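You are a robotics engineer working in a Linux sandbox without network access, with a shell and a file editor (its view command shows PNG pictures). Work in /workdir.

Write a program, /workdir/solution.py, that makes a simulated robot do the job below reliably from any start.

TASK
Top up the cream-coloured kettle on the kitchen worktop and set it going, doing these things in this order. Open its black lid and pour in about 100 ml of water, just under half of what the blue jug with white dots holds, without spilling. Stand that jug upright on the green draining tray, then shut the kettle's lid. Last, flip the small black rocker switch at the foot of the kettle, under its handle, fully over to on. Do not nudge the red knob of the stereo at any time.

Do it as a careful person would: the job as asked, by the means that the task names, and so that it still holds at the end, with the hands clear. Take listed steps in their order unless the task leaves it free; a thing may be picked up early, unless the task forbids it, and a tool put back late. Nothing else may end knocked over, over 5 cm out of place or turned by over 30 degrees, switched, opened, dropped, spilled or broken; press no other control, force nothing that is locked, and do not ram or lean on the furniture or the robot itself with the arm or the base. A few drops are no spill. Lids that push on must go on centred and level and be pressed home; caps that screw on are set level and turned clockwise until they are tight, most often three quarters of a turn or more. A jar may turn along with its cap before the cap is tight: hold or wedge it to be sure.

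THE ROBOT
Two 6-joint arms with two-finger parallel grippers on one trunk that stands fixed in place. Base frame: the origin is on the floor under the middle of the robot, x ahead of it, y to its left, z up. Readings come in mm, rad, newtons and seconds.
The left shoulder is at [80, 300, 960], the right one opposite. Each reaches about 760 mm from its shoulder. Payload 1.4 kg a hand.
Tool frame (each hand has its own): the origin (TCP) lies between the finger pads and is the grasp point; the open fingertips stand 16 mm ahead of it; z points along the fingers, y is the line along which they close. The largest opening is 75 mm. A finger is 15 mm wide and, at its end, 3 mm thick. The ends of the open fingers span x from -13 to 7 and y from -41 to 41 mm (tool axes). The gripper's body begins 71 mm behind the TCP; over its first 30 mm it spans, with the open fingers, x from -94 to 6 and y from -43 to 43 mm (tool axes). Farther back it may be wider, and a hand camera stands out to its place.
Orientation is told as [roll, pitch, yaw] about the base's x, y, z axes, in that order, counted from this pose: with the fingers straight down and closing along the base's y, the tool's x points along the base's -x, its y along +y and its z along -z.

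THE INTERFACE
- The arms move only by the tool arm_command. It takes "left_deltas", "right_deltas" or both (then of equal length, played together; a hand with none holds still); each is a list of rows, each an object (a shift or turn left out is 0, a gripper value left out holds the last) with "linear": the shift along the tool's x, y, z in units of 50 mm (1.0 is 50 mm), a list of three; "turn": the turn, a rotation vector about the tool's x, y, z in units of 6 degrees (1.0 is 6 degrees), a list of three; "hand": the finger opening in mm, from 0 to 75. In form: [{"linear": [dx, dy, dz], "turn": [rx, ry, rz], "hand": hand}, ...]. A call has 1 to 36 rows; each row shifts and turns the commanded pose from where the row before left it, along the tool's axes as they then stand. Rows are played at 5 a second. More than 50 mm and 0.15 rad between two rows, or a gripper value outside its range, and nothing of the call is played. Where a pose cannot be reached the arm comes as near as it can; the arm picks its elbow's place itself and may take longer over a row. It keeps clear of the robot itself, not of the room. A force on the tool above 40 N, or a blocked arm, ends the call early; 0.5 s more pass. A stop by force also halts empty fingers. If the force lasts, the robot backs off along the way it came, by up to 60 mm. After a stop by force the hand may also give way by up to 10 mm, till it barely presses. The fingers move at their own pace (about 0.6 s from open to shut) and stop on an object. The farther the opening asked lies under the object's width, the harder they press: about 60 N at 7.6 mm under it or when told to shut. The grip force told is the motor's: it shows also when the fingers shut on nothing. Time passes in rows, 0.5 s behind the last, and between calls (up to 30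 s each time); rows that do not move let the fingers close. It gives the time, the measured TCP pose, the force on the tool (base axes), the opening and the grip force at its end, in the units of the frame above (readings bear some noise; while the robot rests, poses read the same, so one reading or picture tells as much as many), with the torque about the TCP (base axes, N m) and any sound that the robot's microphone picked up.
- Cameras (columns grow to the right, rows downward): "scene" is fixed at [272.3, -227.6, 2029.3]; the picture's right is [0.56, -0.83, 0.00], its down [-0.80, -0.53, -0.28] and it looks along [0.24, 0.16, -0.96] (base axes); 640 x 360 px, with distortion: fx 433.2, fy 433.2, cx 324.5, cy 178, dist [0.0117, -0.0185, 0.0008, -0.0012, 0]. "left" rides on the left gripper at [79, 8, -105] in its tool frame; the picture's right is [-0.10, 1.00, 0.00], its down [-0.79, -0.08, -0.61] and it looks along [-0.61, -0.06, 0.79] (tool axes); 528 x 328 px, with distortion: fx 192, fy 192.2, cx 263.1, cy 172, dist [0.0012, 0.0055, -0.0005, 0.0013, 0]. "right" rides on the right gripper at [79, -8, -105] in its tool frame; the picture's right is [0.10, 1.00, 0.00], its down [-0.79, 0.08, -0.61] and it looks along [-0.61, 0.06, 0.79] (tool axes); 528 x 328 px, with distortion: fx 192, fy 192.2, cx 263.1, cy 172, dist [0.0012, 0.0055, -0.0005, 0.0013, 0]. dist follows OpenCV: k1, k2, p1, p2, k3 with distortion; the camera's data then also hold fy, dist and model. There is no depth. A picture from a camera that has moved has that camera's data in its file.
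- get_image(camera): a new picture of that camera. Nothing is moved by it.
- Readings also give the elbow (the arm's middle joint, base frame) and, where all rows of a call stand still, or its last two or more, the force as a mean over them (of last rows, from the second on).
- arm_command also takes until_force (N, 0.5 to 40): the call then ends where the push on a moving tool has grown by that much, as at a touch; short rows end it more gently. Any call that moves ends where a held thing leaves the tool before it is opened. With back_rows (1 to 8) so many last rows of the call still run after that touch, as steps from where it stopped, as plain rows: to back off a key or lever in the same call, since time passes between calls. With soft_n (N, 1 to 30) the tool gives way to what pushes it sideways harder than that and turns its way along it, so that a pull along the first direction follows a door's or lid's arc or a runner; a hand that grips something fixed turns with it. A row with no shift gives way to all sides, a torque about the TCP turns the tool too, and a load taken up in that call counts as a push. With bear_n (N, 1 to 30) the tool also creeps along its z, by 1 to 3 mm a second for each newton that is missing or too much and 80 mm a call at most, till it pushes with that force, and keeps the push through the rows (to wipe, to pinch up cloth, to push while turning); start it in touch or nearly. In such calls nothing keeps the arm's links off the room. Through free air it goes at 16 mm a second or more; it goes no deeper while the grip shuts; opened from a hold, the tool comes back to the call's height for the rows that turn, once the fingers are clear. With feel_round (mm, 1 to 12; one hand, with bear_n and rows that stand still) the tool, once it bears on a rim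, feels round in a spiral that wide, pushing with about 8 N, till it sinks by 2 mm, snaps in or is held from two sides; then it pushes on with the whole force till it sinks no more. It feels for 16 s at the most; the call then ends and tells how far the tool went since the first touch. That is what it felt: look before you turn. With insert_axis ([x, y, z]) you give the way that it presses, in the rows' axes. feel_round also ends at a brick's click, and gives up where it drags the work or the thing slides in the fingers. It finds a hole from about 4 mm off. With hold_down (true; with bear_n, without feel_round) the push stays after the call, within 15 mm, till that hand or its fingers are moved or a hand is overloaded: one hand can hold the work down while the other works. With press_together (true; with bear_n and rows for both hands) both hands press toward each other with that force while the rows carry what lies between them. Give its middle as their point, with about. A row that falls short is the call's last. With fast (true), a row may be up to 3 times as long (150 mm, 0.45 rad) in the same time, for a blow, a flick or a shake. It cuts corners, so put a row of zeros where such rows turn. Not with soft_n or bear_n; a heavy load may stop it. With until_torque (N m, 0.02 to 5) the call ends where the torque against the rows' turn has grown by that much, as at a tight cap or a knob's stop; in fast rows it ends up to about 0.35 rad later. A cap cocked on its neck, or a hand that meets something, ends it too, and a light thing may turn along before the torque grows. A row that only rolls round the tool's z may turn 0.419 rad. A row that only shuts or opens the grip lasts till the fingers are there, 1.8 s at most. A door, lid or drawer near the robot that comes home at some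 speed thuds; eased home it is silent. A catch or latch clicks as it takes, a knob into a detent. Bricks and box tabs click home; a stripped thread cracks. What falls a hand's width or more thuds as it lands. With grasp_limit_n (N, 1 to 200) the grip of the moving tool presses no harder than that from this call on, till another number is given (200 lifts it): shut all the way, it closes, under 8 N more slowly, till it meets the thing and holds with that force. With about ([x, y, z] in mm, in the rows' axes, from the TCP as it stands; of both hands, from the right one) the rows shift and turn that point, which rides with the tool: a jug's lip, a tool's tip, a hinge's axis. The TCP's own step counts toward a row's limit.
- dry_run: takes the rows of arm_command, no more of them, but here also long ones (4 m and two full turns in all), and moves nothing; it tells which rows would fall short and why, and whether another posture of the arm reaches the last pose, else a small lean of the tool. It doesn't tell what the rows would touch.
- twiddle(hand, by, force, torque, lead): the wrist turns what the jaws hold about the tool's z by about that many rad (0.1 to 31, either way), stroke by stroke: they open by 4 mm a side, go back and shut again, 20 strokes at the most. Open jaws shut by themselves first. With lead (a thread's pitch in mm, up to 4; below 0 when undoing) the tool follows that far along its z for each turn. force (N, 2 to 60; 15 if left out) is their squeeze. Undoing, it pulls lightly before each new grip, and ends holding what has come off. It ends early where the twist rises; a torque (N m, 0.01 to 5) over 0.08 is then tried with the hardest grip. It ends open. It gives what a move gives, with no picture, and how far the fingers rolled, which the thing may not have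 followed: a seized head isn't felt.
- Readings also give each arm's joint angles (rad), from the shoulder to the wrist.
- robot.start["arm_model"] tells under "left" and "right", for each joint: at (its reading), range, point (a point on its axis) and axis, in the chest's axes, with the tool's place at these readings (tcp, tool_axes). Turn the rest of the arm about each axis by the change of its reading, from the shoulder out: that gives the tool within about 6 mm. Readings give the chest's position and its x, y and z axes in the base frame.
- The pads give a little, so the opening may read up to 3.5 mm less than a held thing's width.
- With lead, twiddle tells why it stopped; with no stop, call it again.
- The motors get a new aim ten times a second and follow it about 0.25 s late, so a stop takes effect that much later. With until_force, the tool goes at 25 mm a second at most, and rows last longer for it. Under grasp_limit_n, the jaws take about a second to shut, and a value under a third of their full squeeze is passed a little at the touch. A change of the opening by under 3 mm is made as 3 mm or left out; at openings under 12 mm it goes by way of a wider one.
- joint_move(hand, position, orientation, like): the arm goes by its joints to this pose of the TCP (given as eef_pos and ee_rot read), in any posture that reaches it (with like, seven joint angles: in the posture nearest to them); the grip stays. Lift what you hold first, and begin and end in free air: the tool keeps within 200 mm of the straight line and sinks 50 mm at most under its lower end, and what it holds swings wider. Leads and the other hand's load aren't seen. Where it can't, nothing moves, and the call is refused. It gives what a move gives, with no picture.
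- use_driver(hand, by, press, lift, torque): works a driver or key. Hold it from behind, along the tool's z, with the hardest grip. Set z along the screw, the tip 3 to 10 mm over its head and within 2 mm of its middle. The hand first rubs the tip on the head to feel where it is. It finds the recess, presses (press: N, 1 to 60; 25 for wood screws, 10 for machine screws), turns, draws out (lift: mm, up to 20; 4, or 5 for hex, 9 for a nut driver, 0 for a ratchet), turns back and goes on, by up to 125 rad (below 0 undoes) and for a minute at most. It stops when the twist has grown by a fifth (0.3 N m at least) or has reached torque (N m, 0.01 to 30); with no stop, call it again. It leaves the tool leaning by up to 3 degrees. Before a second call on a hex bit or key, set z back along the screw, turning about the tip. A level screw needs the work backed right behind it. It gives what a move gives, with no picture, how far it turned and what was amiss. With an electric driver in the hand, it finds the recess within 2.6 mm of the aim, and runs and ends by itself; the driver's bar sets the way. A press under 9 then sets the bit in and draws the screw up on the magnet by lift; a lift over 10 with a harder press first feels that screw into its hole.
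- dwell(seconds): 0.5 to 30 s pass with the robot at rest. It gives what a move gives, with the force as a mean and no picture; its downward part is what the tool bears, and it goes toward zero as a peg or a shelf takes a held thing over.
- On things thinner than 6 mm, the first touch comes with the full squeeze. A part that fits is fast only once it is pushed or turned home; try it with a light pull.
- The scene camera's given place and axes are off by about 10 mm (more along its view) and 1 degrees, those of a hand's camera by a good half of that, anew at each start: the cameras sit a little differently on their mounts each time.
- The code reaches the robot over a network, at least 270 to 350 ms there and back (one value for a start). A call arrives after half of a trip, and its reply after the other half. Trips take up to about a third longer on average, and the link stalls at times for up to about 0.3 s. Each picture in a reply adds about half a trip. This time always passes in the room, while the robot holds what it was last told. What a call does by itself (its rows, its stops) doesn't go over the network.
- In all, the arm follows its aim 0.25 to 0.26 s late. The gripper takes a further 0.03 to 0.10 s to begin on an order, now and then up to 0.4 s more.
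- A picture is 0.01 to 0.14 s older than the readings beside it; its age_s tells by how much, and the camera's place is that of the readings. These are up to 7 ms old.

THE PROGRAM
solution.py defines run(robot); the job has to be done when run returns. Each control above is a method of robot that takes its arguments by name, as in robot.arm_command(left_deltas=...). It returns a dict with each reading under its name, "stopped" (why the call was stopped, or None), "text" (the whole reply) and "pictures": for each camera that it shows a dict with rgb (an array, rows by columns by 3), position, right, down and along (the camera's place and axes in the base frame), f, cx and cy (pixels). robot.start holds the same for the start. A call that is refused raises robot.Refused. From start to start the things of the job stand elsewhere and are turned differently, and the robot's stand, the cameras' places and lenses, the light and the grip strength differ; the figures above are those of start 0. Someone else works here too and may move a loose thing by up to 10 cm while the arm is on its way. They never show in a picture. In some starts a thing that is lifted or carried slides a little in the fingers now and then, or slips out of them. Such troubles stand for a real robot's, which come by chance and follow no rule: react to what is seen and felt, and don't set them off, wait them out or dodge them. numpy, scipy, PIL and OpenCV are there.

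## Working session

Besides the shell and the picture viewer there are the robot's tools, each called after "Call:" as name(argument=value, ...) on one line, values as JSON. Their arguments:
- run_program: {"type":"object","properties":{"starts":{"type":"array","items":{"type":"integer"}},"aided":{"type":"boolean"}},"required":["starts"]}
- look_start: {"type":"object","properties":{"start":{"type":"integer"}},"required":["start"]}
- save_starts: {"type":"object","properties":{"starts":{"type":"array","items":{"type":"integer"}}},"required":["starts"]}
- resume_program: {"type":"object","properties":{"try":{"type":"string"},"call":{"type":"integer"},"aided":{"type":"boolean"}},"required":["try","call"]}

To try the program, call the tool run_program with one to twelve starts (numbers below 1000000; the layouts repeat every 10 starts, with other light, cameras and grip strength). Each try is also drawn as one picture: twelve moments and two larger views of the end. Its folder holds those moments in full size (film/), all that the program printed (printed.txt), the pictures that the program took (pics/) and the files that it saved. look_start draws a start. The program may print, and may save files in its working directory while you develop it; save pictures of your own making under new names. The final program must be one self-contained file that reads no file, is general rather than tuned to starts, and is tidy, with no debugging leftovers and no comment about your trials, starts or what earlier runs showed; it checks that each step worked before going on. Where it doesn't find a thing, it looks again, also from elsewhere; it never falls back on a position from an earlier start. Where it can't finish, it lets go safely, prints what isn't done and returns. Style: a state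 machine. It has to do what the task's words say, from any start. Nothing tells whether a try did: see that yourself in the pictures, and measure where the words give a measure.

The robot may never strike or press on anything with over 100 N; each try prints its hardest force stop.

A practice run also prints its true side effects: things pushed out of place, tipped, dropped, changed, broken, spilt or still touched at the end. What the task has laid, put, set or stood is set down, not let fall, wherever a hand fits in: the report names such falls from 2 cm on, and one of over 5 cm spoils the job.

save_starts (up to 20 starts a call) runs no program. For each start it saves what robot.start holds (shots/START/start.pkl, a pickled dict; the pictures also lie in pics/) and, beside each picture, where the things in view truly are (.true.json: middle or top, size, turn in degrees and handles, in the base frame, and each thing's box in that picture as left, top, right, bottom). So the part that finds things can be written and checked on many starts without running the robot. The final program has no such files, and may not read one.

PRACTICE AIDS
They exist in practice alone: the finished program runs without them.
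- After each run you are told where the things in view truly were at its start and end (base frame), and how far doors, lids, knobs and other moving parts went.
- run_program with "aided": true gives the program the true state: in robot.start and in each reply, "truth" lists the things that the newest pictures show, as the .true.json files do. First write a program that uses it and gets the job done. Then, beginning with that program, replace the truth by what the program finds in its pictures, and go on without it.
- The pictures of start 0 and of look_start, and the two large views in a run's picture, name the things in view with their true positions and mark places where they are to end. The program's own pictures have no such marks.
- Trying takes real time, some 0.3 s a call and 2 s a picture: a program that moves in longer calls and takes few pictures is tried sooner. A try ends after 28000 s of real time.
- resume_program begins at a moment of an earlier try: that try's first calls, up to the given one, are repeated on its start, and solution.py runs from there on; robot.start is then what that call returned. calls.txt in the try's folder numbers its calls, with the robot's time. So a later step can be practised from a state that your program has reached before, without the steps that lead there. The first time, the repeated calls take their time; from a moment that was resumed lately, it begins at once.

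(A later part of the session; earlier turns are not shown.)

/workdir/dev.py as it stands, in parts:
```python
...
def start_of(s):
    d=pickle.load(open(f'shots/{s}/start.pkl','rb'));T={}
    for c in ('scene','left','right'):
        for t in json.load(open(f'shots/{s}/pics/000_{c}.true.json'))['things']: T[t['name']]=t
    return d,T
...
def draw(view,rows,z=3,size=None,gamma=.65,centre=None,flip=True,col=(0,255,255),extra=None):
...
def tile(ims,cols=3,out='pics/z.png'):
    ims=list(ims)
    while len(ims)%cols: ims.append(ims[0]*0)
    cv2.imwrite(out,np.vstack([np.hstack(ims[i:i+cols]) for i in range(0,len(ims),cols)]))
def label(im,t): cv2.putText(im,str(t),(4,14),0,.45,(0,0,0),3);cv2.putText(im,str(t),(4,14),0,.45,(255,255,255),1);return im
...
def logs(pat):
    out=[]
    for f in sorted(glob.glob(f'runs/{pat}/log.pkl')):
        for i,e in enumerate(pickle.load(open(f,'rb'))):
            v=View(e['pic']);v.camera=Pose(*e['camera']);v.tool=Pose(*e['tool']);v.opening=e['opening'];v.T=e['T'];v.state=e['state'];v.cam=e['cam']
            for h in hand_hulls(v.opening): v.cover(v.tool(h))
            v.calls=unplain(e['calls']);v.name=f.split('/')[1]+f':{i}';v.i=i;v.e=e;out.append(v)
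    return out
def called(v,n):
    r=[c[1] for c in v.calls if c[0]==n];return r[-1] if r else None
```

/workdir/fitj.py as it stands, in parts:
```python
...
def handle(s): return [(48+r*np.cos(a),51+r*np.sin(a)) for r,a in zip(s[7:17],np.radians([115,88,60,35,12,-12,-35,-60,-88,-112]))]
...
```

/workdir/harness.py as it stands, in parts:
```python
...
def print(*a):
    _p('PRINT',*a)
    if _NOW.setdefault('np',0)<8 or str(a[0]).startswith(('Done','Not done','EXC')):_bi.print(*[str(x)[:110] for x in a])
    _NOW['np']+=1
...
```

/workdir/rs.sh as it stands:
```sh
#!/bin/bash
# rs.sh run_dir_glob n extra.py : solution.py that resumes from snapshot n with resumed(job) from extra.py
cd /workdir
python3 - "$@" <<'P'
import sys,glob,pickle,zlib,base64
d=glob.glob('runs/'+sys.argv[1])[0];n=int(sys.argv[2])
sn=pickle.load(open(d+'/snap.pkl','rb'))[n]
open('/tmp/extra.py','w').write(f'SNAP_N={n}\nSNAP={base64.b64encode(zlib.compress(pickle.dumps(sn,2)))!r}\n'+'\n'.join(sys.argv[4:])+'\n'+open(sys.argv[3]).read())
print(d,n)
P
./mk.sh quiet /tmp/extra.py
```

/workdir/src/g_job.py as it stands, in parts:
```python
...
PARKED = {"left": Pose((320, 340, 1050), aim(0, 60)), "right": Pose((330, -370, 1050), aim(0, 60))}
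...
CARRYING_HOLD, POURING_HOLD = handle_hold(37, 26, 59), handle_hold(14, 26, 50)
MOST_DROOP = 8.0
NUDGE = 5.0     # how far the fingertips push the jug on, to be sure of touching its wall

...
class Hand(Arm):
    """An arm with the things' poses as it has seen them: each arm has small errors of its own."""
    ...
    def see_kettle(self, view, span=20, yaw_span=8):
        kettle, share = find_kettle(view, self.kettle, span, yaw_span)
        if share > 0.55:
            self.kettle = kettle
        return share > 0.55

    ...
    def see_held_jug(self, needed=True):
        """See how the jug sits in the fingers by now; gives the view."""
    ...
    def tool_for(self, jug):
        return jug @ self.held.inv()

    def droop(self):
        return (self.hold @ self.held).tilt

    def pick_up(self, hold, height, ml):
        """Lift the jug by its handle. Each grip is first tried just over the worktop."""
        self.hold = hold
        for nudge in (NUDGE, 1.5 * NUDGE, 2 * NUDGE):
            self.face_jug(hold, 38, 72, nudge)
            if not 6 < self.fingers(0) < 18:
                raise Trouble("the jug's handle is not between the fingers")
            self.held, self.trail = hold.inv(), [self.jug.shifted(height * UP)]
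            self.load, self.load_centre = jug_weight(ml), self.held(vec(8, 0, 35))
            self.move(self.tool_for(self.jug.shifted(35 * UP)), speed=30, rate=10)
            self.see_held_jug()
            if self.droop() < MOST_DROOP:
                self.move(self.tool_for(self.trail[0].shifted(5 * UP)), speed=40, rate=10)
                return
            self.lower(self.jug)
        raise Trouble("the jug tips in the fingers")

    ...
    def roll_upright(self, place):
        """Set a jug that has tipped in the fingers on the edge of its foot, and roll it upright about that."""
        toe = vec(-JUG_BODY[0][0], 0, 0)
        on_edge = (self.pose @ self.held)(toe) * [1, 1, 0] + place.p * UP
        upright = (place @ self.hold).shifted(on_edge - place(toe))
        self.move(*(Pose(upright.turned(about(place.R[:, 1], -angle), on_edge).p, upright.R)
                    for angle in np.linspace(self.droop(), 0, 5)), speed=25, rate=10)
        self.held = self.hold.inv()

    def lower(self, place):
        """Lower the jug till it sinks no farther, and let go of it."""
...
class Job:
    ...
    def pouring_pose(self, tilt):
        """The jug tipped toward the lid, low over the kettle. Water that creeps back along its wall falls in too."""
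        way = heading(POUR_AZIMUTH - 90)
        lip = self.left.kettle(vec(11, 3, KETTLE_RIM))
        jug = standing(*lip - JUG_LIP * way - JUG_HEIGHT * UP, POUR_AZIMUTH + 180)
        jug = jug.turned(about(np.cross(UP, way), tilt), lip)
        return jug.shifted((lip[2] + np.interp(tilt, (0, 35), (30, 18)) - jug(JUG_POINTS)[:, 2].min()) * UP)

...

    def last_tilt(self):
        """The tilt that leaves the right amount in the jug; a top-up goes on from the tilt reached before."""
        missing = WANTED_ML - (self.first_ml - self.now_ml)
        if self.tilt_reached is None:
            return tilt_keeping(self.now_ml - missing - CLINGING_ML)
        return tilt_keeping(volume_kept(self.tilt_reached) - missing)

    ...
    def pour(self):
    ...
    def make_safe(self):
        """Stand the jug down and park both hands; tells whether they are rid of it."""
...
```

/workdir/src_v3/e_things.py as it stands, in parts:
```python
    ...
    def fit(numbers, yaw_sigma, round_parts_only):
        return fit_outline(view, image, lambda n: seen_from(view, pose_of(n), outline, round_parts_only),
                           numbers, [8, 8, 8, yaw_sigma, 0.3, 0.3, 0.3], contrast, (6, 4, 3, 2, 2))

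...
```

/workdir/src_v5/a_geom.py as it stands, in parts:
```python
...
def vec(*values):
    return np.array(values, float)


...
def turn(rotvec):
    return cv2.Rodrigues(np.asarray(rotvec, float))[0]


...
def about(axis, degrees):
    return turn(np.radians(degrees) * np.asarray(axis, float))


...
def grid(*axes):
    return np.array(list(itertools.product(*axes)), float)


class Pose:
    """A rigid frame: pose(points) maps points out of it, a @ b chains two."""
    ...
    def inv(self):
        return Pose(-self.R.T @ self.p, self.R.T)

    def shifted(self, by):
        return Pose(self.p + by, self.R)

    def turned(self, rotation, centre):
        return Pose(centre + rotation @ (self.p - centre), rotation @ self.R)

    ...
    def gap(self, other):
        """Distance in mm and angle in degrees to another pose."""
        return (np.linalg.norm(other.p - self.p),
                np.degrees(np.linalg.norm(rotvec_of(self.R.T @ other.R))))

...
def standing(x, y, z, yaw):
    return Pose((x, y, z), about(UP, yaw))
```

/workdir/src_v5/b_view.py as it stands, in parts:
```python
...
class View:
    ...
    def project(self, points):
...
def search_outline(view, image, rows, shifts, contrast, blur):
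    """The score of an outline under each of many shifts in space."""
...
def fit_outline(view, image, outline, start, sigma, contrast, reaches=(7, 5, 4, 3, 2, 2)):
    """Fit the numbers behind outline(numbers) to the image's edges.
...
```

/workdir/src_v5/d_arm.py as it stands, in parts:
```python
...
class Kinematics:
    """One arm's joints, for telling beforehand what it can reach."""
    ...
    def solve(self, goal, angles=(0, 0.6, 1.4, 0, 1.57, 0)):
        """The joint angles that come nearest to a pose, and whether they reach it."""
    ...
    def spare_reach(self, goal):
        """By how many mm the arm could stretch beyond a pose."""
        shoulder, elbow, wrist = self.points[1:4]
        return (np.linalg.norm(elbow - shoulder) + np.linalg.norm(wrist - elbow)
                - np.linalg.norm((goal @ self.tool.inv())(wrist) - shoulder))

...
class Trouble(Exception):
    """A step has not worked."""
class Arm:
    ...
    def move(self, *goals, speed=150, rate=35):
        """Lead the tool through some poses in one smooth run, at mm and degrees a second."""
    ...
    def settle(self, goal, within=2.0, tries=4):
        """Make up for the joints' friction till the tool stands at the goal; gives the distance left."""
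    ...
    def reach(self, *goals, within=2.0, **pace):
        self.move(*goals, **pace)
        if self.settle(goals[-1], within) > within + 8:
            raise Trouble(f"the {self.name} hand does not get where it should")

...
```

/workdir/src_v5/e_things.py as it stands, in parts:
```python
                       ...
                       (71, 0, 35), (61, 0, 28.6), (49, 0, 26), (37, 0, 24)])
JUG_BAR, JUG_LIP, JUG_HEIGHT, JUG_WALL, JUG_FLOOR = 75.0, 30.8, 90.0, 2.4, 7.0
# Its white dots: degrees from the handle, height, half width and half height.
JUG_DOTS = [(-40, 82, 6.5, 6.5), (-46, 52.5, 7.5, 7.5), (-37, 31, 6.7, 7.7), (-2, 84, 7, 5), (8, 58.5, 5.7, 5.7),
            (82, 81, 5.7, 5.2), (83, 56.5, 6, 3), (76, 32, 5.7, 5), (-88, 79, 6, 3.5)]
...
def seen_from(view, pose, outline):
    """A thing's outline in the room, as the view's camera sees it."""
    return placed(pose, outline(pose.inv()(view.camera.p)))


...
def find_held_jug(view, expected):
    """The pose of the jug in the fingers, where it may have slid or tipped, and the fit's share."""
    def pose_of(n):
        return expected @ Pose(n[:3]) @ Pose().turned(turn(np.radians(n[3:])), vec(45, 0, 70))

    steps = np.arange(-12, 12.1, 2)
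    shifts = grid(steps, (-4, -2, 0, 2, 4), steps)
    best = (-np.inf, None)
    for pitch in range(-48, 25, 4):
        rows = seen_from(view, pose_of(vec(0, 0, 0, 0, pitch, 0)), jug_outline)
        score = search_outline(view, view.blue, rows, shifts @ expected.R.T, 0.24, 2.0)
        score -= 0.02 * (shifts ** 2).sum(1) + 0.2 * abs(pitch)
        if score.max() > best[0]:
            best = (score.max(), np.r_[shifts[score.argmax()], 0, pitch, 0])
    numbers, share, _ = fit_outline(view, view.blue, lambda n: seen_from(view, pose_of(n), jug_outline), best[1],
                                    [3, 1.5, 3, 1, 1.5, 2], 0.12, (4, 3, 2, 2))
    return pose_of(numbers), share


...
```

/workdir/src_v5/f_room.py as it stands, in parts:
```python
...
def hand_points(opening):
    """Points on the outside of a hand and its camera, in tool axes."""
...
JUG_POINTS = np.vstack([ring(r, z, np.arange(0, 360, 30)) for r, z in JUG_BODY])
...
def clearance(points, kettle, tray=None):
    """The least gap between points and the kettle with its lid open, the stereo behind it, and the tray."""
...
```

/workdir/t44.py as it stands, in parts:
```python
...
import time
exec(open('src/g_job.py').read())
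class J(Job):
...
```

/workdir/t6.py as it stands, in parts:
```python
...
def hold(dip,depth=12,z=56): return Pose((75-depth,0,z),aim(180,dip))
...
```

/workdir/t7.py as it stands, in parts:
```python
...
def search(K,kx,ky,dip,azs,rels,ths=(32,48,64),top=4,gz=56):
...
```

View /workdir/pics/z.png

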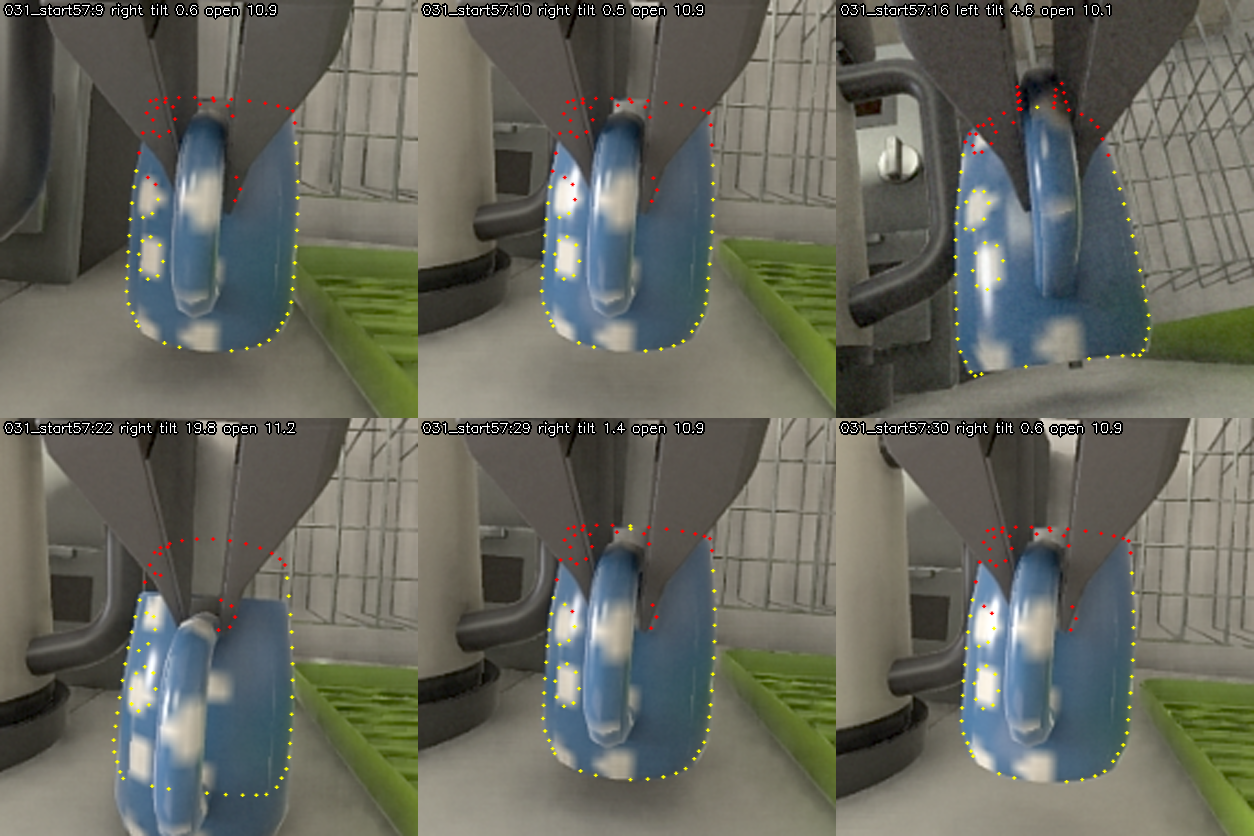

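```bash
cd /workdir && cat > t47.py <<'P'
exec(open('dev.py').read())
import time,sys
from multiprocessing import Pool
def new_find(view, expected):
    def pose_of(n):
        return expected @ Pose(n[:3]) @ Pose().turned(turn(np.radians(n[3:])), vec(45, 0, 70))

    shifts, starts = grid(np.arange(-18, 12.1, 2), (-4, -2, 0, 2, 4), np.arange(-32, 12.1, 2)), []
    for pitch in range(-48, 25, 4):
        rows = seen_from(view, pose_of(vec(0, 0, 0, 0, pitch, 0)), jug_outline)
        score = search_outline(view, view.blue, rows, shifts @ expected.R.T, 0.24, 2.0)
        score -= 0.25 * np.linalg.norm(shifts, axis=1) + 0.2 * abs(pitch)
        starts.append((score.max(), np.r_[shifts[score.argmax()], 0, pitch, 0]))
    numbers, share, _ = max((fit_outline(view, view.blue, lambda n: seen_from(view, pose_of(n), jug_outline), start,
                                         [3, 1.5, 3, 1, 1.5, 2], 0.12, (4, 3, 2, 2))
                             for _, start in sorted(starts, key=lambda s: -s[0])[:3]), key=lambda fit: fit[1])
    return pose_of(numbers), share
vs=[v for p in sys.argv[1:] for v in logs(p) if called(v,'find_held_jug')]
def one(i):
    v=vs[i];c=[c for c in v.calls if c[0]=='find_held_jug'][-1];exp=c[2][0];old,so=c[1]
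    t=time.process_time();j,s=new_find(v,exp);t=time.process_time()-t
    tt=v.T.get('coffee bean jug',{}).get('tilt')
    return j,f'{v.name} {v.cam[0]} old {so:.2f} t{old.tilt:.0f} {(old.inv()@v.tool).p.round(0)} new {s:.2f} t{j.tilt:.0f} {(j.inv()@v.tool).p.round(0)} true {tt} cpu {t:.1f}',j.gap(old)
with Pool(4) as p: R=p.map(one,range(len(vs)))
ims=[]
for v,(j,l,g) in zip(vs,R):
    if g[0]>3 or g[1]>2.5:
        print(l);ims.append(label(draw(v,seen_from(v,j,jug_outline),z=1.6,size=(190,220),centre=v.project(v.tool(vec(0,0,20)))-[0,20],flip=True),v.name))
print(len(vs),R[0][1])
if ims: tile(ims[:8],4)
P
python3 t47.py '031_*' '028_*' '027_*'
```

```text
031_start40:16 l old 0.74 t2 [50.  0. 51.] new 0.80 t4 [50.  0. 50.] true None cpu 0.8
031_start40:17 l old 0.68 t1 [51.  0. 51.] new 0.67 t5 [52.  0. 49.] true None cpu 0.7
031_start40:18 l old 0.77 t37 [50.  1. 51.] new 0.77 t37 [51.  1. 50.] true None cpu 0.7
031_start40:19 l old 0.74 t73 [52.  1. 51.] new 0.76 t74 [52.  1. 49.] true None cpu 0.8
031_start40:21 l old 0.76 t0 [49.  1. 51.] new 0.77 t3 [50.  1. 50.] true None cpu 0.7
031_start40:27 r old 0.83 t2 [48.  2. 64.] new 0.82 t4 [50.  1. 62.] true None cpu 0.6
031_start40:29 r old 0.88 t1 [51.  0. 63.] new 0.90 t3 [52.  0. 61.] true None cpu 0.6
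031_start42:9 r old 0.78 t2 [47.  0. 58.] new 0.85 t5 [49. -0. 56.] true None cpu 0.8
031_start42:10 r old 0.78 t1 [50. -1. 57.] new 0.78 t3 [53. -0. 55.] true None cpu 0.7
031_start42:16 l old 0.71 t1 [49.  0. 52.] new 0.72 t4 [50.  0. 51.] true None cpu 0.8
031_start42:27 r old 0.72 t2 [48.  0. 60.] new 0.76 t4 [49. -0. 58.] true None cpu 0.6
031_start43:9 r old 0.86 t2 [50. -0. 59.] new 0.89 t5 [51. -1. 57.] true None cpu 0.8
031_start43:17 l old 0.74 t0 [51. -0. 51.] new 0.76 t3 [51. -0. 49.] true None cpu 0.7
031_start43:28 r old 0.85 t0 [51. -1. 62.] new 0.94 t3 [53. -1. 60.] true None cpu 0.7
031_start44:9 r old 0.78 t1 [48.  1. 59.] new 0.86 t4 [50.  1. 57.] true None cpu 0.8
031_start44:19 l old 0.63 t74 [47.  0. 54.] new 0.65 t74 [46. -1. 56.] true None cpu 0.8
031_start44:21 l old 0.59 t1 [49. -1. 51.] new 0.62 t3 [50.  1. 50.] true None cpu 0.8
031_start44:27 r old 0.84 t1 [50.  0. 60.] new 0.86 t4 [51.  0. 58.] true None cpu 0.6
031_start44:29 r old 0.87 t1 [50. -0. 59.] new 0.89 t3 [52.  0. 57.] true None cpu 0.7
031_start45:9 r old 0.82 t2 [48. -0. 60.] new 0.84 t5 [50. -0. 58.] true None cpu 0.7
031_start45:19 l old 0.79 t73 [50. -0. 52.] new 0.82 t73 [50. -0. 51.] true None cpu 0.6
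031_start45:27 r old 0.75 t1 [49. -1. 59.] new 0.81 t4 [52. -1. 58.] true None cpu 0.6
031_start49:9 r old 0.84 t1 [49.  0. 62.] new 0.85 t4 [50. -1. 60.] true None cpu 0.7
031_start49:20 l old 0.80 t74 [53.  1. 47.] new 0.88 t74 [52.  0. 49.] true None cpu 0.6
031_start49:27 r old 0.85 t2 [49.  0. 63.] new 0.91 t4 [50. -0. 61.] true None cpu 0.6
031_start49:28 r old 0.85 t1 [49.  0. 65.] new 0.89 t4 [50. -1. 63.] true None cpu 0.7
031_start57:10 r old 0.87 t0 [49. -1. 63.] new 0.90 t3 [50. -0. 61.] true None cpu 0.6
031_start57:22 r old 0.50 t20 [55.  1. 59.] new 0.76 t6 [48. -0. 88.] true None cpu 0.6
031_start57:36 l old 0.68 t2 [49.  1. 52.] new 0.71 t5 [48.  0. 51.] true None cpu 0.7
031_start57:41 l old 0.59 t4 [49.  1. 50.] new 0.69 t1 [49.  1. 51.] true None cpu 0.8
031_start58:23 l old 0.78 t1 [51.  0. 52.] new 0.79 t4 [51.  0. 50.] true None cpu 0.7
031_start58:25 l old 0.73 t72 [51.  1. 50.] new 0.84 t73 [51.  1. 52.] true None cpu 0.9
031_start58:34 r old 0.83 t5 [48.  1. 66.] new 0.85 t7 [51.  1. 65.] true None cpu 0.6
028_start31:9 r old 0.80 t1 [50. -0. 61.] new 0.83 t3 [51. -1. 59.] true 1 cpu 0.6
028_start31:17 l old 0.66 t3 [52. -0. 50.] new 0.74 t1 [51. -0. 52.] true 1 cpu 0.9
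028_start31:19 l old 0.85 t75 [50.  0. 51.] new 0.83 t75 [50. -0. 53.] true 75 cpu 0.7
028_start31:20 l old 0.79 t75 [51.  0. 51.] new 0.80 t75 [50. -0. 53.] true 75 cpu 0.7
028_start31:28 r old 0.88 t1 [49.  0. 61.] new 0.91 t3 [51.  0. 59.] true 2 cpu 0.6
028_start31:29 r old 0.88 t0 [50.  1. 60.] new 0.88 t3 [53.  2. 59.] true 3 cpu 0.6
028_start36:9 r old 0.79 t1 [49.  0. 57.] new 0.86 t4 [51.  0. 55.] true 0 cpu 0.6
028_start36:16 l old 0.60 t5 [52.  1. 50.] new 0.64 t3 [48.  0. 54.] true 3 cpu 0.9
028_start36:21 l old 0.61 t1 [50. -0. 49.] new 0.63 t3 [49. -0. 52.] true 1 cpu 0.7
028_start36:27 r old 0.70 t1 [52.  1. 60.] new 0.76 t1 [48. -1. 58.] true 0 cpu 0.7
028_start36:28 r old 0.78 t0 [49. -1. 58.] new 0.76 t3 [51. -1. 56.] true 3 cpu 0.7
028_start37:16 l old 0.69 t5 [50.  0. 53.] new 0.66 t1 [48.  0. 54.] true 1 cpu 0.7
028_start37:19 l old 0.64 t74 [52.  1. 52.] new 0.74 t74 [50.  0. 54.] true 75 cpu 0.6
028_start37:21 l old 0.61 t1 [51. -0. 52.] new 0.76 t4 [49. -0. 54.] true 6 cpu 0.7
028_start38:24 l old 0.75 t2 [52. -0. 51.] new 0.78 t5 [52. -0. 49.] true 3 cpu 0.6
028_start38:26 l old 0.77 t75 [50. -0. 51.] new 0.78 t75 [52.  0. 49.] true 75 cpu 0.6
027_start31:34 r old 0.61 t2 [53.  1. 56.] new 0.72 t1 [54.  1. 53.] true 1 cpu 0.6
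027_start31:35 r old 0.70 t9 [49. -0. 54.] new 0.82 t12 [50. -0. 52.] true 13 cpu 0.6
027_start31:43 l old 0.63 t38 [50.  0. 51.] new 0.86 t38 [49. -0. 53.] true 38 cpu 0.7
027_start31:44 l old 0.72 t75 [53.  1. 51.] new 0.85 t75 [51.  0. 52.] true 75 cpu 0.7
027_start31:45 l old 0.72 t76 [52.  0. 51.] new 0.88 t76 [50. -0. 53.] true 76 cpu 0.7
027_start31:52 r old 0.80 t2 [51.  1. 61.] new 0.86 t5 [52.  1. 59.] true 1 cpu 0.6
027_start33:17 l old 0.78 t2 [51. -1. 53.] new 0.78 t3 [50. -1. 55.] true 3 cpu 0.7
027_start33:20 l old 0.78 t76 [53.  0. 53.] new 0.78 t76 [51. -0. 54.] true 76 cpu 0.7
027_start33:27 r old 0.84 t1 [51.  1. 62.] new 0.86 t4 [52.  1. 59.] true 0 cpu 0.7
027_start33:28 r old 0.90 t0 [50.  1. 61.] new 0.93 t3 [53.  1. 59.] true 2 cpu 0.7
027_start38:9 r old 0.71 t1 [49.  1. 63.] new 0.78 t4 [51.  0. 61.] true 0 cpu 0.6
027_start38:12 r old 0.67 t0 [50.  0. 65.] new 0.72 t3 [51.  0. 63.] true 0 cpu 0.7
162 031_start40:9 r old 0.87 t1 [48.  0. 62.] new 0.87 t1 [48.  0. 62.] true None cpu 0.9
```

View /workdir/pics/z.png

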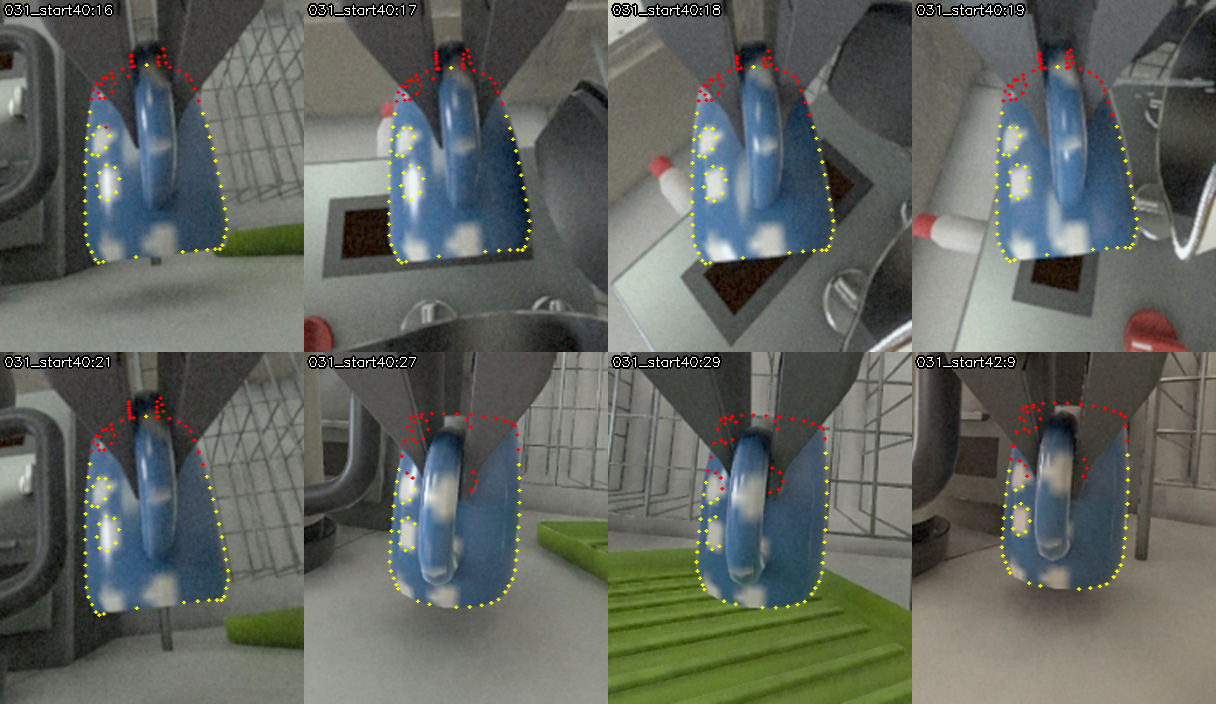

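```bash
cd /workdir && sed -i 's/\[:3\]), key=lambda fit/[:1]), key=lambda fit/' t47.py && python3 t47.py '031_*' '028_*' '027_*' '025_start21'
```

```text
031_start40:16 l old 0.74 t2 [50.  0. 51.] new 0.80 t4 [50.  0. 50.] true None cpu 0.7
031_start49:28 r old 0.85 t1 [49.  0. 65.] new 0.89 t4 [50. -1. 63.] true None cpu 0.8
031_start57:22 r old 0.50 t20 [55.  1. 59.] new 0.76 t6 [48. -0. 88.] true None cpu 0.7
031_start57:41 l old 0.59 t4 [49.  1. 50.] new 0.69 t1 [49.  1. 51.] true None cpu 0.6
028_start36:27 r old 0.70 t1 [52.  1. 60.] new 0.76 t1 [48. -1. 58.] true 0 cpu 0.7
027_start31:43 l old 0.63 t38 [50.  0. 51.] new 0.86 t38 [49. -0. 53.] true 38 cpu 0.7
025_start21:10 r old 0.88 t1 [66. -0. 50.] new 0.79 t3 [65. -1. 53.] true 0 cpu 0.5
025_start21:19 l old 0.14 t41 [74.  5. 47.] new 0.14 t7 [69. -3. 45.] true 54 cpu 0.6
025_start21:20 l old 0.13 t58 [69.  5. 47.] new 0.15 t58 [73.  5. 42.] true 71 cpu 0.7
025_start21:26 l old 0.02 t7 [70. -4. 43.] new 0.02 t7 [67. -2. 42.] true 81 cpu 0.7
025_start21:29 l old 0.02 t29 [75.  4. 35.] new 0.01 t6 [64.  0. 29.] true 88 cpu 0.6
025_start21:30 l old 0.04 t28 [73.  0. 35.] new 0.03 t5 [70.  0. 30.] true 88 cpu 0.6
179 031_start40:9 r old 0.87 t1 [48.  0. 62.] new 0.87 t1 [48.  0. 62.] true None cpu 0.7
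```

View /workdir/pics/z.png

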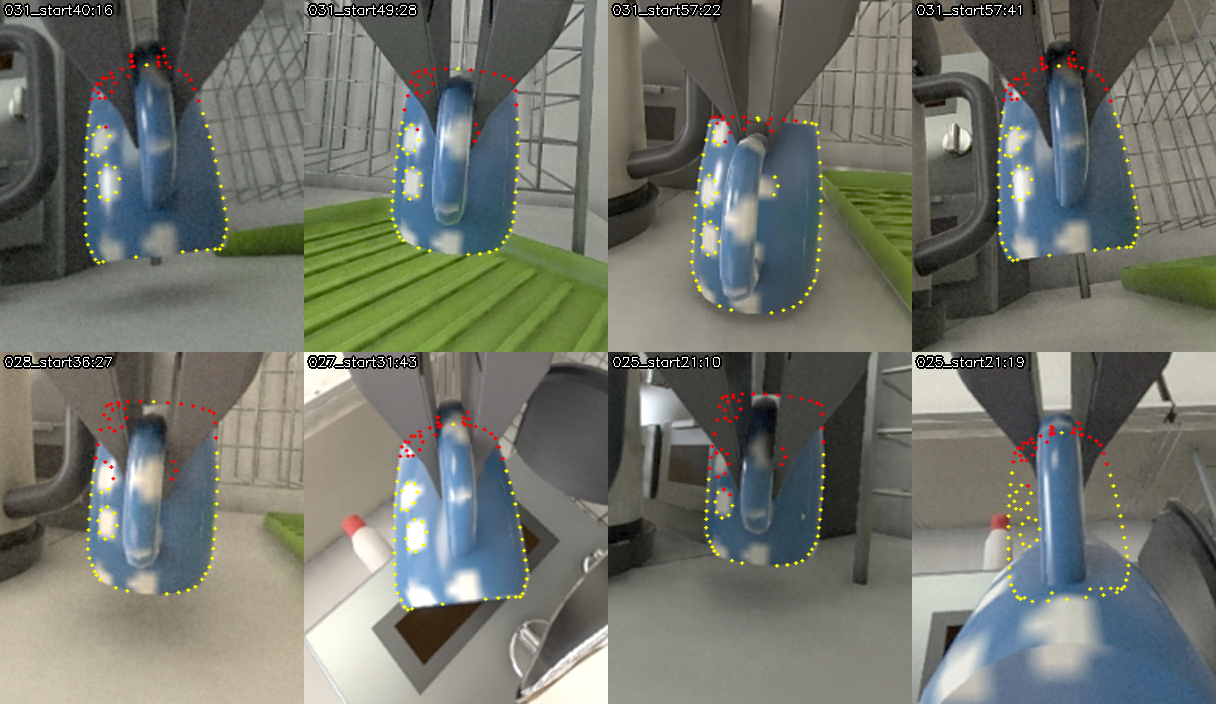

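```bash
cd /workdir && python3 - <<'P'
s=open('src/e_things.py').read()
s=s.replace('''    steps = np.arange(-12, 12.1, 2)
    shifts = grid(steps, (-4, -2, 0, 2, 4), steps)
''','''    shifts = grid(np.arange(-18, 12.1, 2), (-4, -2, 0, 2, 4), np.arange(-32, 12.1, 2))
''')
s=s.replace("score -= 0.02 * (shifts ** 2).sum(1) + 0.2 * abs(pitch)","score -= 0.25 * np.linalg.norm(shifts, axis=1) + 0.2 * abs(pitch)")
s=s.replace("Pose().turned(turn(np.radians(n[3:])), vec(45, 0, 70))","Pose().turned(turn(np.radians(n[3:])), JUG_PINCH)")
s=s.replace("JUG_BAR, JUG_LIP, JUG_HEIGHT, JUG_WALL, JUG_FLOOR = 75.0, 30.8, 90.0, 2.4, 7.0\n","JUG_BAR, JUG_LIP, JUG_HEIGHT, JUG_WALL, JUG_FLOOR = 75.0, 30.8, 90.0, 2.4, 7.0\nJUG_PINCH = vec(45, 0, 70)      # what it tips about in the fingers\n")
open('src/e_things.py','w').write(s)
s=open('src/g_job.py').read()
s=s.replace("MOST_DROOP = 8.0\n","MOST_DROOP, MOST_SLIDE = 8.0, 13.0\n")
s=s.replace('''        return (self.hold @ self.held).tilt

''','''        return (self.hold @ self.held).tilt

    def holds_well(self):
        return self.droop() < MOST_DROOP and self.hold.gap(self.held.inv())[0] < MOST_SLIDE

''')
s=s.replace('''"""Lift the jug by its handle. Each grip is first tried just over the worktop."""''','''"""Lift the jug by its handle; where it is then seen to sit badly, stand it down and grip it anew."""''')
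s=s.replace('''            if self.droop() < MOST_DROOP:
                self.move(self.tool_for(self.trail[0]''','''            if self.holds_well():
                self.move(self.tool_for(self.trail[0]''')
s=s.replace('raise Trouble("the jug tips in the fingers")','raise Trouble("the jug tips or slides in the fingers")')
s=s.replace('''        upright = (place @ self.hold).shifted(on_edge - place(toe))
        self.move(*(Pose(upright.turned(about(place.R[:, 1], -angle), on_edge).p, upright.R)
                    for angle in np.linspace(self.droop(), 0, 5)), speed=25, rate=10)
        self.held = self.hold.inv()
''','''        upright, axes = place.shifted(on_edge - place(toe)), (place @ self.hold).R
        way = [Pose(upright.turned(about(place.R[:, 1], -angle), on_edge)(JUG_PINCH) - axes @ self.held(JUG_PINCH), axes)
               for angle in np.linspace(self.droop(), 0, 5)]
        self.move(*way, speed=25, rate=10)
        self.held = way[-1].inv() @ upright
''')
s=s.replace('''    def last_tilt(self):''','''    def line_up(self, tilt):
        """Before any water flows: see the jug and the kettle, and bring the lip exactly to its place."""
        left = self.left
        left.see_kettle(left.see_held_jug(), 12)
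        if not left.holds_well():
            raise Trouble("the jug has slid in the fingers")
        left.reach(left.tool_for(self.pouring_pose(tilt)), within=4, speed=30, rate=8)

    def last_tilt(self):''')
open('src/g_job.py','w').write(s)
P
grep -n "find_held_jug\|find_kettle" runs/031_start4[0-3]/log.txt | grep -A1 "tilt 3[0-9]\." | cut -c1-150; python3 - <<'P'
import glob,re
for f in sorted(glob.glob('/workdir/runs/03[1]_*/log.txt')+glob.glob('/workdir/runs/028_*/log.txt')):
    L=open(f).read().split('== pour')[-1].split('== gauge')[0].split('\n')
    k=[i for i,l in enumerate(L) if 'find_held' in l]
    print(f[14:26],[re.search(r'err (\[.*?\] \[.*?\])',l)[1] for l in L[k[1]:k[2]] if 'move' in l][:-1][-1:], len([l for l in L[k[1]:k[2]] if 'move' in l])-1)
P
```

```text
runs/031_start40/log.txt:121:   find_held_jug (P([ 616.7  183.4 1096.3] yaw 179.3 tilt 37.4), 0.77) 
runs/031_start40/log.txt:122:   find_kettle (P([613.6 114.3 835. ] yaw -90.7 tilt 0.0), 0.76) 
--
runs/031_start42/log.txt:118:   find_held_jug (P([ 614.5  280.4 1092.9] yaw 178.8 tilt 37.9), 0.80) 
runs/031_start42/log.txt:119:   find_kettle (P([615.1 215.7 837.2] yaw -90.5 tilt 0.0), 0.71) 
--
runs/031_start43/log.txt:116:   find_held_jug (P([ 608.6  138.9 1087.1] yaw -179.9 tilt 37.7), 0.74) 
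runs/031_start43/log.txt:117:   find_kettle (P([608.6  71.5 832.6] yaw -89.8 tilt 0.0), 0.83) 
028_start31/ ['[-0.5  1.1  0.5] [ 0.2 -0.4 -0.3]'] 3
028_start36/ [] 0
028_start37/ ['[0.6 1.4 4.2] [-0.4 -0.7 -0.6]'] 1
028_start38/ ['[ 0.9 -0.   4.3] [ 0.2 -1.6 -0.5]'] 1
031_start40/ [] 0
031_start42/ [] 0
031_start43/ [] 0
031_start44/ ['[ 3.  -0.7  1.1] [-0.1 -2.2 -0.2]'] 1
031_start45/ [] 0
031_start49/ [] 0
031_start57/ ['[-0.8 -1.1  3.5] [-0.3 -0.7 -0.4]'] 1
031_start58/ ['[-1.3  0.5  3.4] [ 0.2 -0.5  0.3]'] 1
```

```bash
cd /workdir && python3 - <<'P'
s=open('src/g_job.py').read()
a=s.index('    def line_up(self, tilt):');b=s.index('    def last_tilt(self):')
s=s[:a]+s[b:]
s=s.replace('''    def pick_up(self, hold, height, ml):''','''    def check_hold(self):
        """See that the jug still sits as it was gripped; gives the view."""
        view = self.see_held_jug()
        if not self.holds_well():
            raise Trouble("the jug has slid in the fingers")
        return view

    def pick_up(self, hold, height, ml):''')
s=s.replace('''        left.see_held_jug()
        left.settle(left.tool_for(self.pouring_pose(0)), 5)''','''        left.check_hold()
        left.settle(left.tool_for(self.pouring_pose(0)), 5)''')
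s=s.replace("left.see_kettle(left.see_held_jug(), 12)","left.see_kettle(left.check_hold(), 12)")
s=s.replace('''        way = [Pose(upright.turned(about(place.R[:, 1], -angle), on_edge)(JUG_PINCH) - axes @ self.held(JUG_PINCH), axes)
''','''        pinch = axes @ self.held(JUG_PINCH)
        way = [Pose(upright.turned(about(place.R[:, 1], -angle), on_edge)(JUG_PINCH) - pinch, axes)
''')
open('src/g_job.py','w').write(s)
P
diff src_v5/g_job.py src/g_job.py | grep -c '^[<>]'
cat > x_slide.py <<'P'
def resumed(job):
    right,left=job.right,job.left
    right.see_held_jug();print('held',right.held.inv().p,round(right.droop()),right.holds_well())
    right.lower(right.jug)
    right.move(PARKED['right'])
    # an off-nominal grip, as after a slide on the way to the kettle
    real=Hand.pick_up
    def pick(s,hold,height,ml):
        Hand.pick_up=real
        real(s,hold.shifted(vec(0,0,20)),height,ml)
        s.hold,s.held=hold,hold.inv()
    Hand.pick_up=pick
    try: job.pour()
    except Trouble as e:
        print('T',e,left.held.inv().p if left.held else None);print('safe',job.make_safe())
P
./rs.sh 031_start57 106 x_slide.py
```

```text
39
runs/031_start57 106
```

Call:
resume_program(try="031_start57", call=106, aided=true)

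```text
start 57: the program ran to its end; ended at 315 s after 36 calls; force stops 0; side effects: none; picture: runs/032_start57/film.png
truly, at the start (base frame, mm): kettle lid middle [661.0, 117.0, 1045.0], turned to -0.0 degrees (shut 0.0, open 82.0); coffee bean jug middle [726.0, -60.0, 875.0], turned 180.0 degrees; kettle middle [660.0, 89.0, 944.0], turned -90.0 degrees; draining tray middle [694.0, -266.0, 842.0], turned -83.0 degrees; kettle switch middle [563.0, 65.0, 868.0], turned to -0.0 degrees (shut 0.0, open 14.0); stereo power knob middle [777.0, 255.0, 1020.0], turned to 0.0 degrees (shut 0.0, open 70.0); honey jar middle [610.0, 380.0, 883.0], turned -120.0 degrees; honey jar lid middle [610.0, 380.0, 936.0], turned -120.0 degrees; low crate middle [635.0, 470.0, 915.0], turned -90.0 degrees; kettle base middle [660.0, 120.0, 841.0], turned -90.0 degrees; far kitchen drawer middle [707.0, -360.0, 725.0], slid to 0.0 (shut 0.0, open 343.0); cream tub middle [660.0, 540.0, 897.0], turned -140.0 degrees; cream tub cap middle [660.0, 540.0, 957.0], turned -140.0 degrees; near cassette flap middle [781.0, 225.0, 911.0], turned to -0.0 degrees (shut 0.0, open 38.0); near kitchen drawer middle [707.0, 480.0, 725.0], slid to 0.0 (shut 0.0, open 343.0); middle kitchen drawer middle [707.0, 60.0, 725.0], slid to 0.0 (shut 0.0, open 343.0)
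truly, at the end (base frame, mm): kettle lid middle [662.0, 66.0, 1102.0], turned to 81.8 degrees (shut 0.0, open 82.0); coffee bean jug middle [601.0, -73.0, 875.0], turned 178.0 degrees; kettle middle [661.0, 88.0, 944.0], turned -89.0 degrees; draining tray middle [694.0, -266.0, 842.0], turned -83.0 degrees; kettle switch middle [565.0, 63.0, 868.0], turned to 0.0 degrees (shut 0.0, open 14.0); stereo power knob middle [777.0, 255.0, 1020.0], turned to 0.0 degrees (shut 0.0, open 70.0); honey jar lid middle [610.0, 380.0, 936.0], turned -120.0 degrees; honey jar middle [610.0, 380.0, 883.0], turned -120.0 degrees; low crate middle [635.0, 470.0, 915.0], turned -90.0 degrees; cream tub cap middle [660.0, 540.0, 957.0], turned -140.0 degrees; cream tub middle [660.0, 540.0, 897.0], turned -140.0 degrees
truly, parts that move: kettle lid turns from 0 (shut) to 82 (open) degrees: -0 at the start, -0 to 82 on the way, 81.8 at the end; kettle switch turns from 0 (shut) to 14 (open) degrees: -0 at the start, -0 to -0 on the way, 0 at the end; stereo power knob turns from 0 (shut) to 70 (open) degrees: 0 at the start, 0 to 0 on the way, 0 at the end; far kitchen drawer slides from 0 (shut) to 343 (open) mm: 0 at the start, 0 to 0 on the way, 0 at the end; near cassette flap turns from 0 (shut) to 38 (open) degrees: -0 at the start, -0 to -0 on the way, -0 at the end; near kitchen drawer slides from 0 (shut) to 343 (open) mm: 0 at the start, 0 to 0 on the way, 0 at the end; middle kitchen drawer slides from 0 (shut) to 343 (open) mm: 0 at the start, 0 to 0 on the way, 0 at the end; stereo volume knob turns from 0 (shut) to 240 (open) degrees: 0 at the start, 0 to 0 on the way, 0 at the end
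held [45.   0.2 89.8] 2 False
T the jug has slid in the fingers [48.5 -0.3 74.2]
safe True
```

```bash
cd /workdir; cut -c1-165 runs/032_start57/log.txt
```

```text
  look0 right #107 t=0 at [561.7 -57.4 929.2] offs [-0.   4.6 -6.   6.4 -0.3 -1.6] open 11.2
   find_held_jug (P([602.4 -55.3 837.4] yaw -177.2 tilt 2.6), 0.69)  TRUE [606.5 -65.2] z 832.0 yaw -178.0 tilt 3
PRINT held [45.   0.2 89.8] 2 False
    move r #108 [562.6 -55.9 931.3] err [ 4.6  0.5 -2.9] [0.5 0.  0.1] trim [ 2.   0.3 -1.9] lag 33 F [5.2, 2.5, -1.9]
    move r #109 [562.6 -55.9 919.3] err [4.9 0.9 4.9] [ 0.8 -0.6  0. ] trim [ 2.   0.3 -1.9] lag 26 F [2.5, 1.1, -0.9]
    move r #110 [562.6 -55.9 922.2] err [ 3.1  0.9 -0.8] [ 0.4 -0.4 -0. ] trim [0. 0. 0.] lag 3 F [1.3, -0.1, -1.5]
    move r #112 [503.8 -58.1 963.7] err [ 4.5 -0.4 -1.6] [ 0.   0.  -0.1] trim [0. 0. 0.] lag 5 F [5.5, 1.7, 0.4]
    move r #113 [ 330. -370. 1050.] err [ 1.6  0.5 -2.9] [0.2 0.  0. ] trim [0. 0. 0.] lag 3 F [1.4, 0.9, -1.3]
== pour #113 t=247.2
    move l #114 [ 456.   -67.4 1023.2] err [-0.6  1.5  2.4] [-0.1  0.2 -0. ] trim [0. 0. 0.] lag 3 F [-4.0, 6.7, -2.6]
  look1 left #115 t=251.6 at [ 455.5  -66.  1026.3] offs [ 0.5  3.1 -4.1  4.3  1.4 -2.9] open 75.0
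   find_jug (P([606.1 -71.  836.7] yaw -177.6 tilt 0.0), 0.80)  TRUE [612.5 -64.2] z 830.0 yaw -178.0 tilt 0
    move l #117 [487.3 -75.9 924.1] err [ 0.5 -2.1  9.6] [-0.7 -0.5 -0.1] trim [0. 0. 0.] lag 10 F [-1.5, 3.0, 2.2]
    move l #118 [487.3 -75.9 924.1] err [ 0.4 -1.3 -0.7] [-0.2 -0.2 -0.1] trim [-0.4  1.7 -7.6] lag 8 F [-0.6, 0.4, 1.6]
  look2 left #119 t=257.8 at [488.  -77.3 925.2] offs [ 0.5  2.9 -3.8  4.   1.  -3.7] open 38.1
   find_kettle (P([659.7 106.5 836.2] yaw -90.2 tilt 0.0), 0.79)  TRUE [660.5 119.3] z 846.0 yaw -89.0 tilt 0
   find_jug (P([605.2 -77.4 833.3] yaw -179.6 tilt 0.0), 0.74)  TRUE [612.5 -64.2] z 830.0 yaw -178.0 tilt 0
    move l #120 [514.6 -78.1 914.9] err [-4.1  1.2 -3.3] [0.5 0.2 0.3] trim [-0.4  1.5 -7. ] lag 5 F [-3.7, 2.2, 1.3]
    move l #121 [514.6 -78.1 914.9] err [-0.2 -0.  -1.3] [ 0.1 -0.   0. ] trim [ 2.9  0.6 -4.4] lag 4 F [-1.6, 0.9, 1.1]
    move l #122 [561.2 -77.7 903.3] err [ 0.5 -0.8  3. ] [-0.7 -0.2  0.1] trim [ 2.3  0.5 -3.5] lag 7 F [-3.7, 4.9, 1.1]
    move l #123 [561.2 -77.7 903.3] err [ 0.8 -0.5  1.5] [-0.1 -0.2  0. ] trim [ 1.9  1.1 -5.9] lag 8 F [-2.3, 2.0, 0.3]
   shut 11.5 51.9
    move l #125 [561.2 -77.7 938.3] err [  0.4   1.1 -16.1] [ 1.3  0.9 -0.1] trim [ 1.7  1.  -5.3] lag 46 F [-0.9, 1.3, -6.4]
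  look3 left #126 t=271.5 at [561.7 -77.  922.9] offs [ 0.5  3.  -3.9  4.1  1.1 -3.7] open 11.5
   find_held_jug (P([603.2 -74.2 846.2] yaw -178.2 tilt 4.3), 0.83)  TRUE [613.5 -68.6] z 841.0 yaw -179.0 tilt 2
    move l #127 [563.4 -77.1 947. ] err [  0.7  -0.3 -12.1] [ 1.   0.8 -0. ] trim [ 1.6  1.  -5. ] lag 43 F [0.0, -1.0, -2.9]
    move l #128 [ 613.7  126.3 1128.2] err [-2.  -2.5  9.2] [-0.6 -1.3  0.2] trim [ 0.  0. -0.] lag 31 F [-10.3, 3.7, -8.3]
  look4 left #129 t=281.3 at [ 612.3  122.8 1137.6] offs [ 0.6  3.2 -4.2  4.4  1.1 -3.3] open 11.5
   find_held_jug (P([ 657.9  122.2 1061.6] yaw -179.0 tilt 2.4), 0.70)  TRUE [658.5 124.4] z 1056.0 yaw -179.0 tilt 1
   TROUBLE the jug has slid in the fingers
PRINT T the jug has slid in the fingers [48.5 -0.3 74.2]
  look5 left #130 t=281.3 at [ 612.5  122.5 1137.4] offs [ 0.6  3.3 -4.3  4.5  1.1 -3.1] open 11.5
   find_held_jug (P([ 658.4  121.8 1061.6] yaw -178.4 tilt 2.0), 0.69)  TRUE [658.5 124.4] z 1056.0 yaw -179.0 tilt 1
    move l #131 [562.1 -77.  942.7] err [-5.4  6.3 -5. ] [0.3 1.  0.2] trim [0. 0. 0.] lag 43 F [-5.4, 4.6, -0.3]
    move l #132 [562.1 -77.  942.7] err [-5.3  6.5 -4.7] [0.3 1.  0.2] trim [0. 0. 0.] lag 43 F [-4.7, 3.5, -1.3]
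  look6 left #133 t=292.5 at [556.9 -71.  939.2] offs [ 0.6  3.2 -4.2  4.4  1.1 -3.3] open 11.5
   find_held_jug (P([601.7 -71.1 864.8] yaw -178.6 tilt 1.4), 0.76)  TRUE [608.5 -64.4] z 861.0 yaw 179.0 tilt 1
    move l #134 [563.7 -75.6 936.7] err [ 1.1  0.8 -4.5] [-0.4 -0.1 -0.3] trim [ 5.4 -3.7 -2. ] lag 40 F [-6.9, 5.6, -0.8]
    move l #135 [563.7 -75.6 908.7] err [ 1.7 -0.5 -1. ] [-0.8 -0.5 -0.4] trim [ 5.2 -3.5 -1.9] lag 36 F [-0.6, 0.7, -0.6]
    move l #136 [563.7 -75.6 896.7] err [ 3.4 -2.2  5.9] [-1.6 -1.3 -0.4] trim [ 5.1 -3.5 -1.9] lag 29 F [-0.5, -0.9, 2.1]
    move l #137 [563.7 -75.6 900.6] err [ 0.6 -2.7  1. ] [-1.8 -1.2 -0.6] trim [0. 0. 0.] lag 3 F [4.0, -4.6, 0.1]
    move l #139 [486.1 -69.8 904.8] err [ -2.8   6.9 -15.8] [ 1.7  1.8 -0.1] trim [0. 0. 0.] lag 17 F [4.5, -3.8, -3.2]
  look7 left #140 t=307.1 at [482.  -63.3 890.9] offs [ 0.9  3.1 -4.   4.2  1.7 -3.3] open 39.5
   find_jug (P([615.4 -85.3 833.6] yaw 178.0 tilt 0.0), 0.76)  TRUE [623.5 -73.8] z 830.0 yaw 178.0 tilt 0
    move l #141 [ 320.  340. 1050.] err [-1.2  1.9 -0.9] [ 0.7  1.1 -0.3] trim [0. 0. 0.] lag 2 F [-1.7, -1.1, -1.8]
    move r #142 [ 330. -370. 1050.] err [-0.9  0.3 -0.1] [-0.   0.4 -0.1] trim [0. 0. 0.] lag 1 F [-0.5, 0.5, -2.9]
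PRINT safe True
calls 142 t 314.8 cpu 7.088634999
```

```bash
cd /workdir && sed -i 's/np.interp(tilt, (0, 35), (30, 18))/np.interp(tilt, (0, 35), (42, 18))/' src/g_job.py && grep -n "(42, 18)" src/g_job.py && ./mk.sh quiet && python3 - <<'P'
exec(open('/workdir/dev.py').read());exec(open('/workdir/src/g_job.py').read())
d,T=start_of(7)
class H: pass
job=object.__new__(Job);job.left=H();K=Kinematics(d,'left')
for kx,ky in ((610,70),(610,220),(660,120),(660,70),(660,220)):
    job.left.kettle=standing(kx,ky,835,-90);o=[]
    for t in (0,15,35,55,75):
        j=job.pouring_pose(t);tool=j@POURING_HOLD
        o.append((K.solve(tool)[1],round(K.spare_reach(tool)),round(clearance(np.vstack([j(JUG_POINTS),tool(hand_points(11))]),job.left.kettle))))
    print(kx,ky,o)
P
```

```text
305:        return jug.shifted((lip[2] + np.interp(tilt, (0, 35), (42, 18)) - jug(JUG_POINTS)[:, 2].min()) * UP)
610 70 [(True, 80, 23), (True, 76, 27), (True, 79, 18), (True, 81, 15), (True, 87, 12)]
610 220 [(True, 129, 23), (True, 131, 27), (True, 144, 18), (True, 155, 15), (True, 171, 12)]
660 120 [(True, 68, 23), (True, 66, 27), (True, 72, 18), (True, 76, 15), (True, 85, 12)]
660 70 [(True, 48, 23), (True, 45, 27), (True, 47, 18), (True, 49, 15), (True, 55, 12)]
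660 220 [(True, 93, 23), (True, 95, 27), (True, 107, 18), (True, 118, 15), (True, 132, 12)]
```

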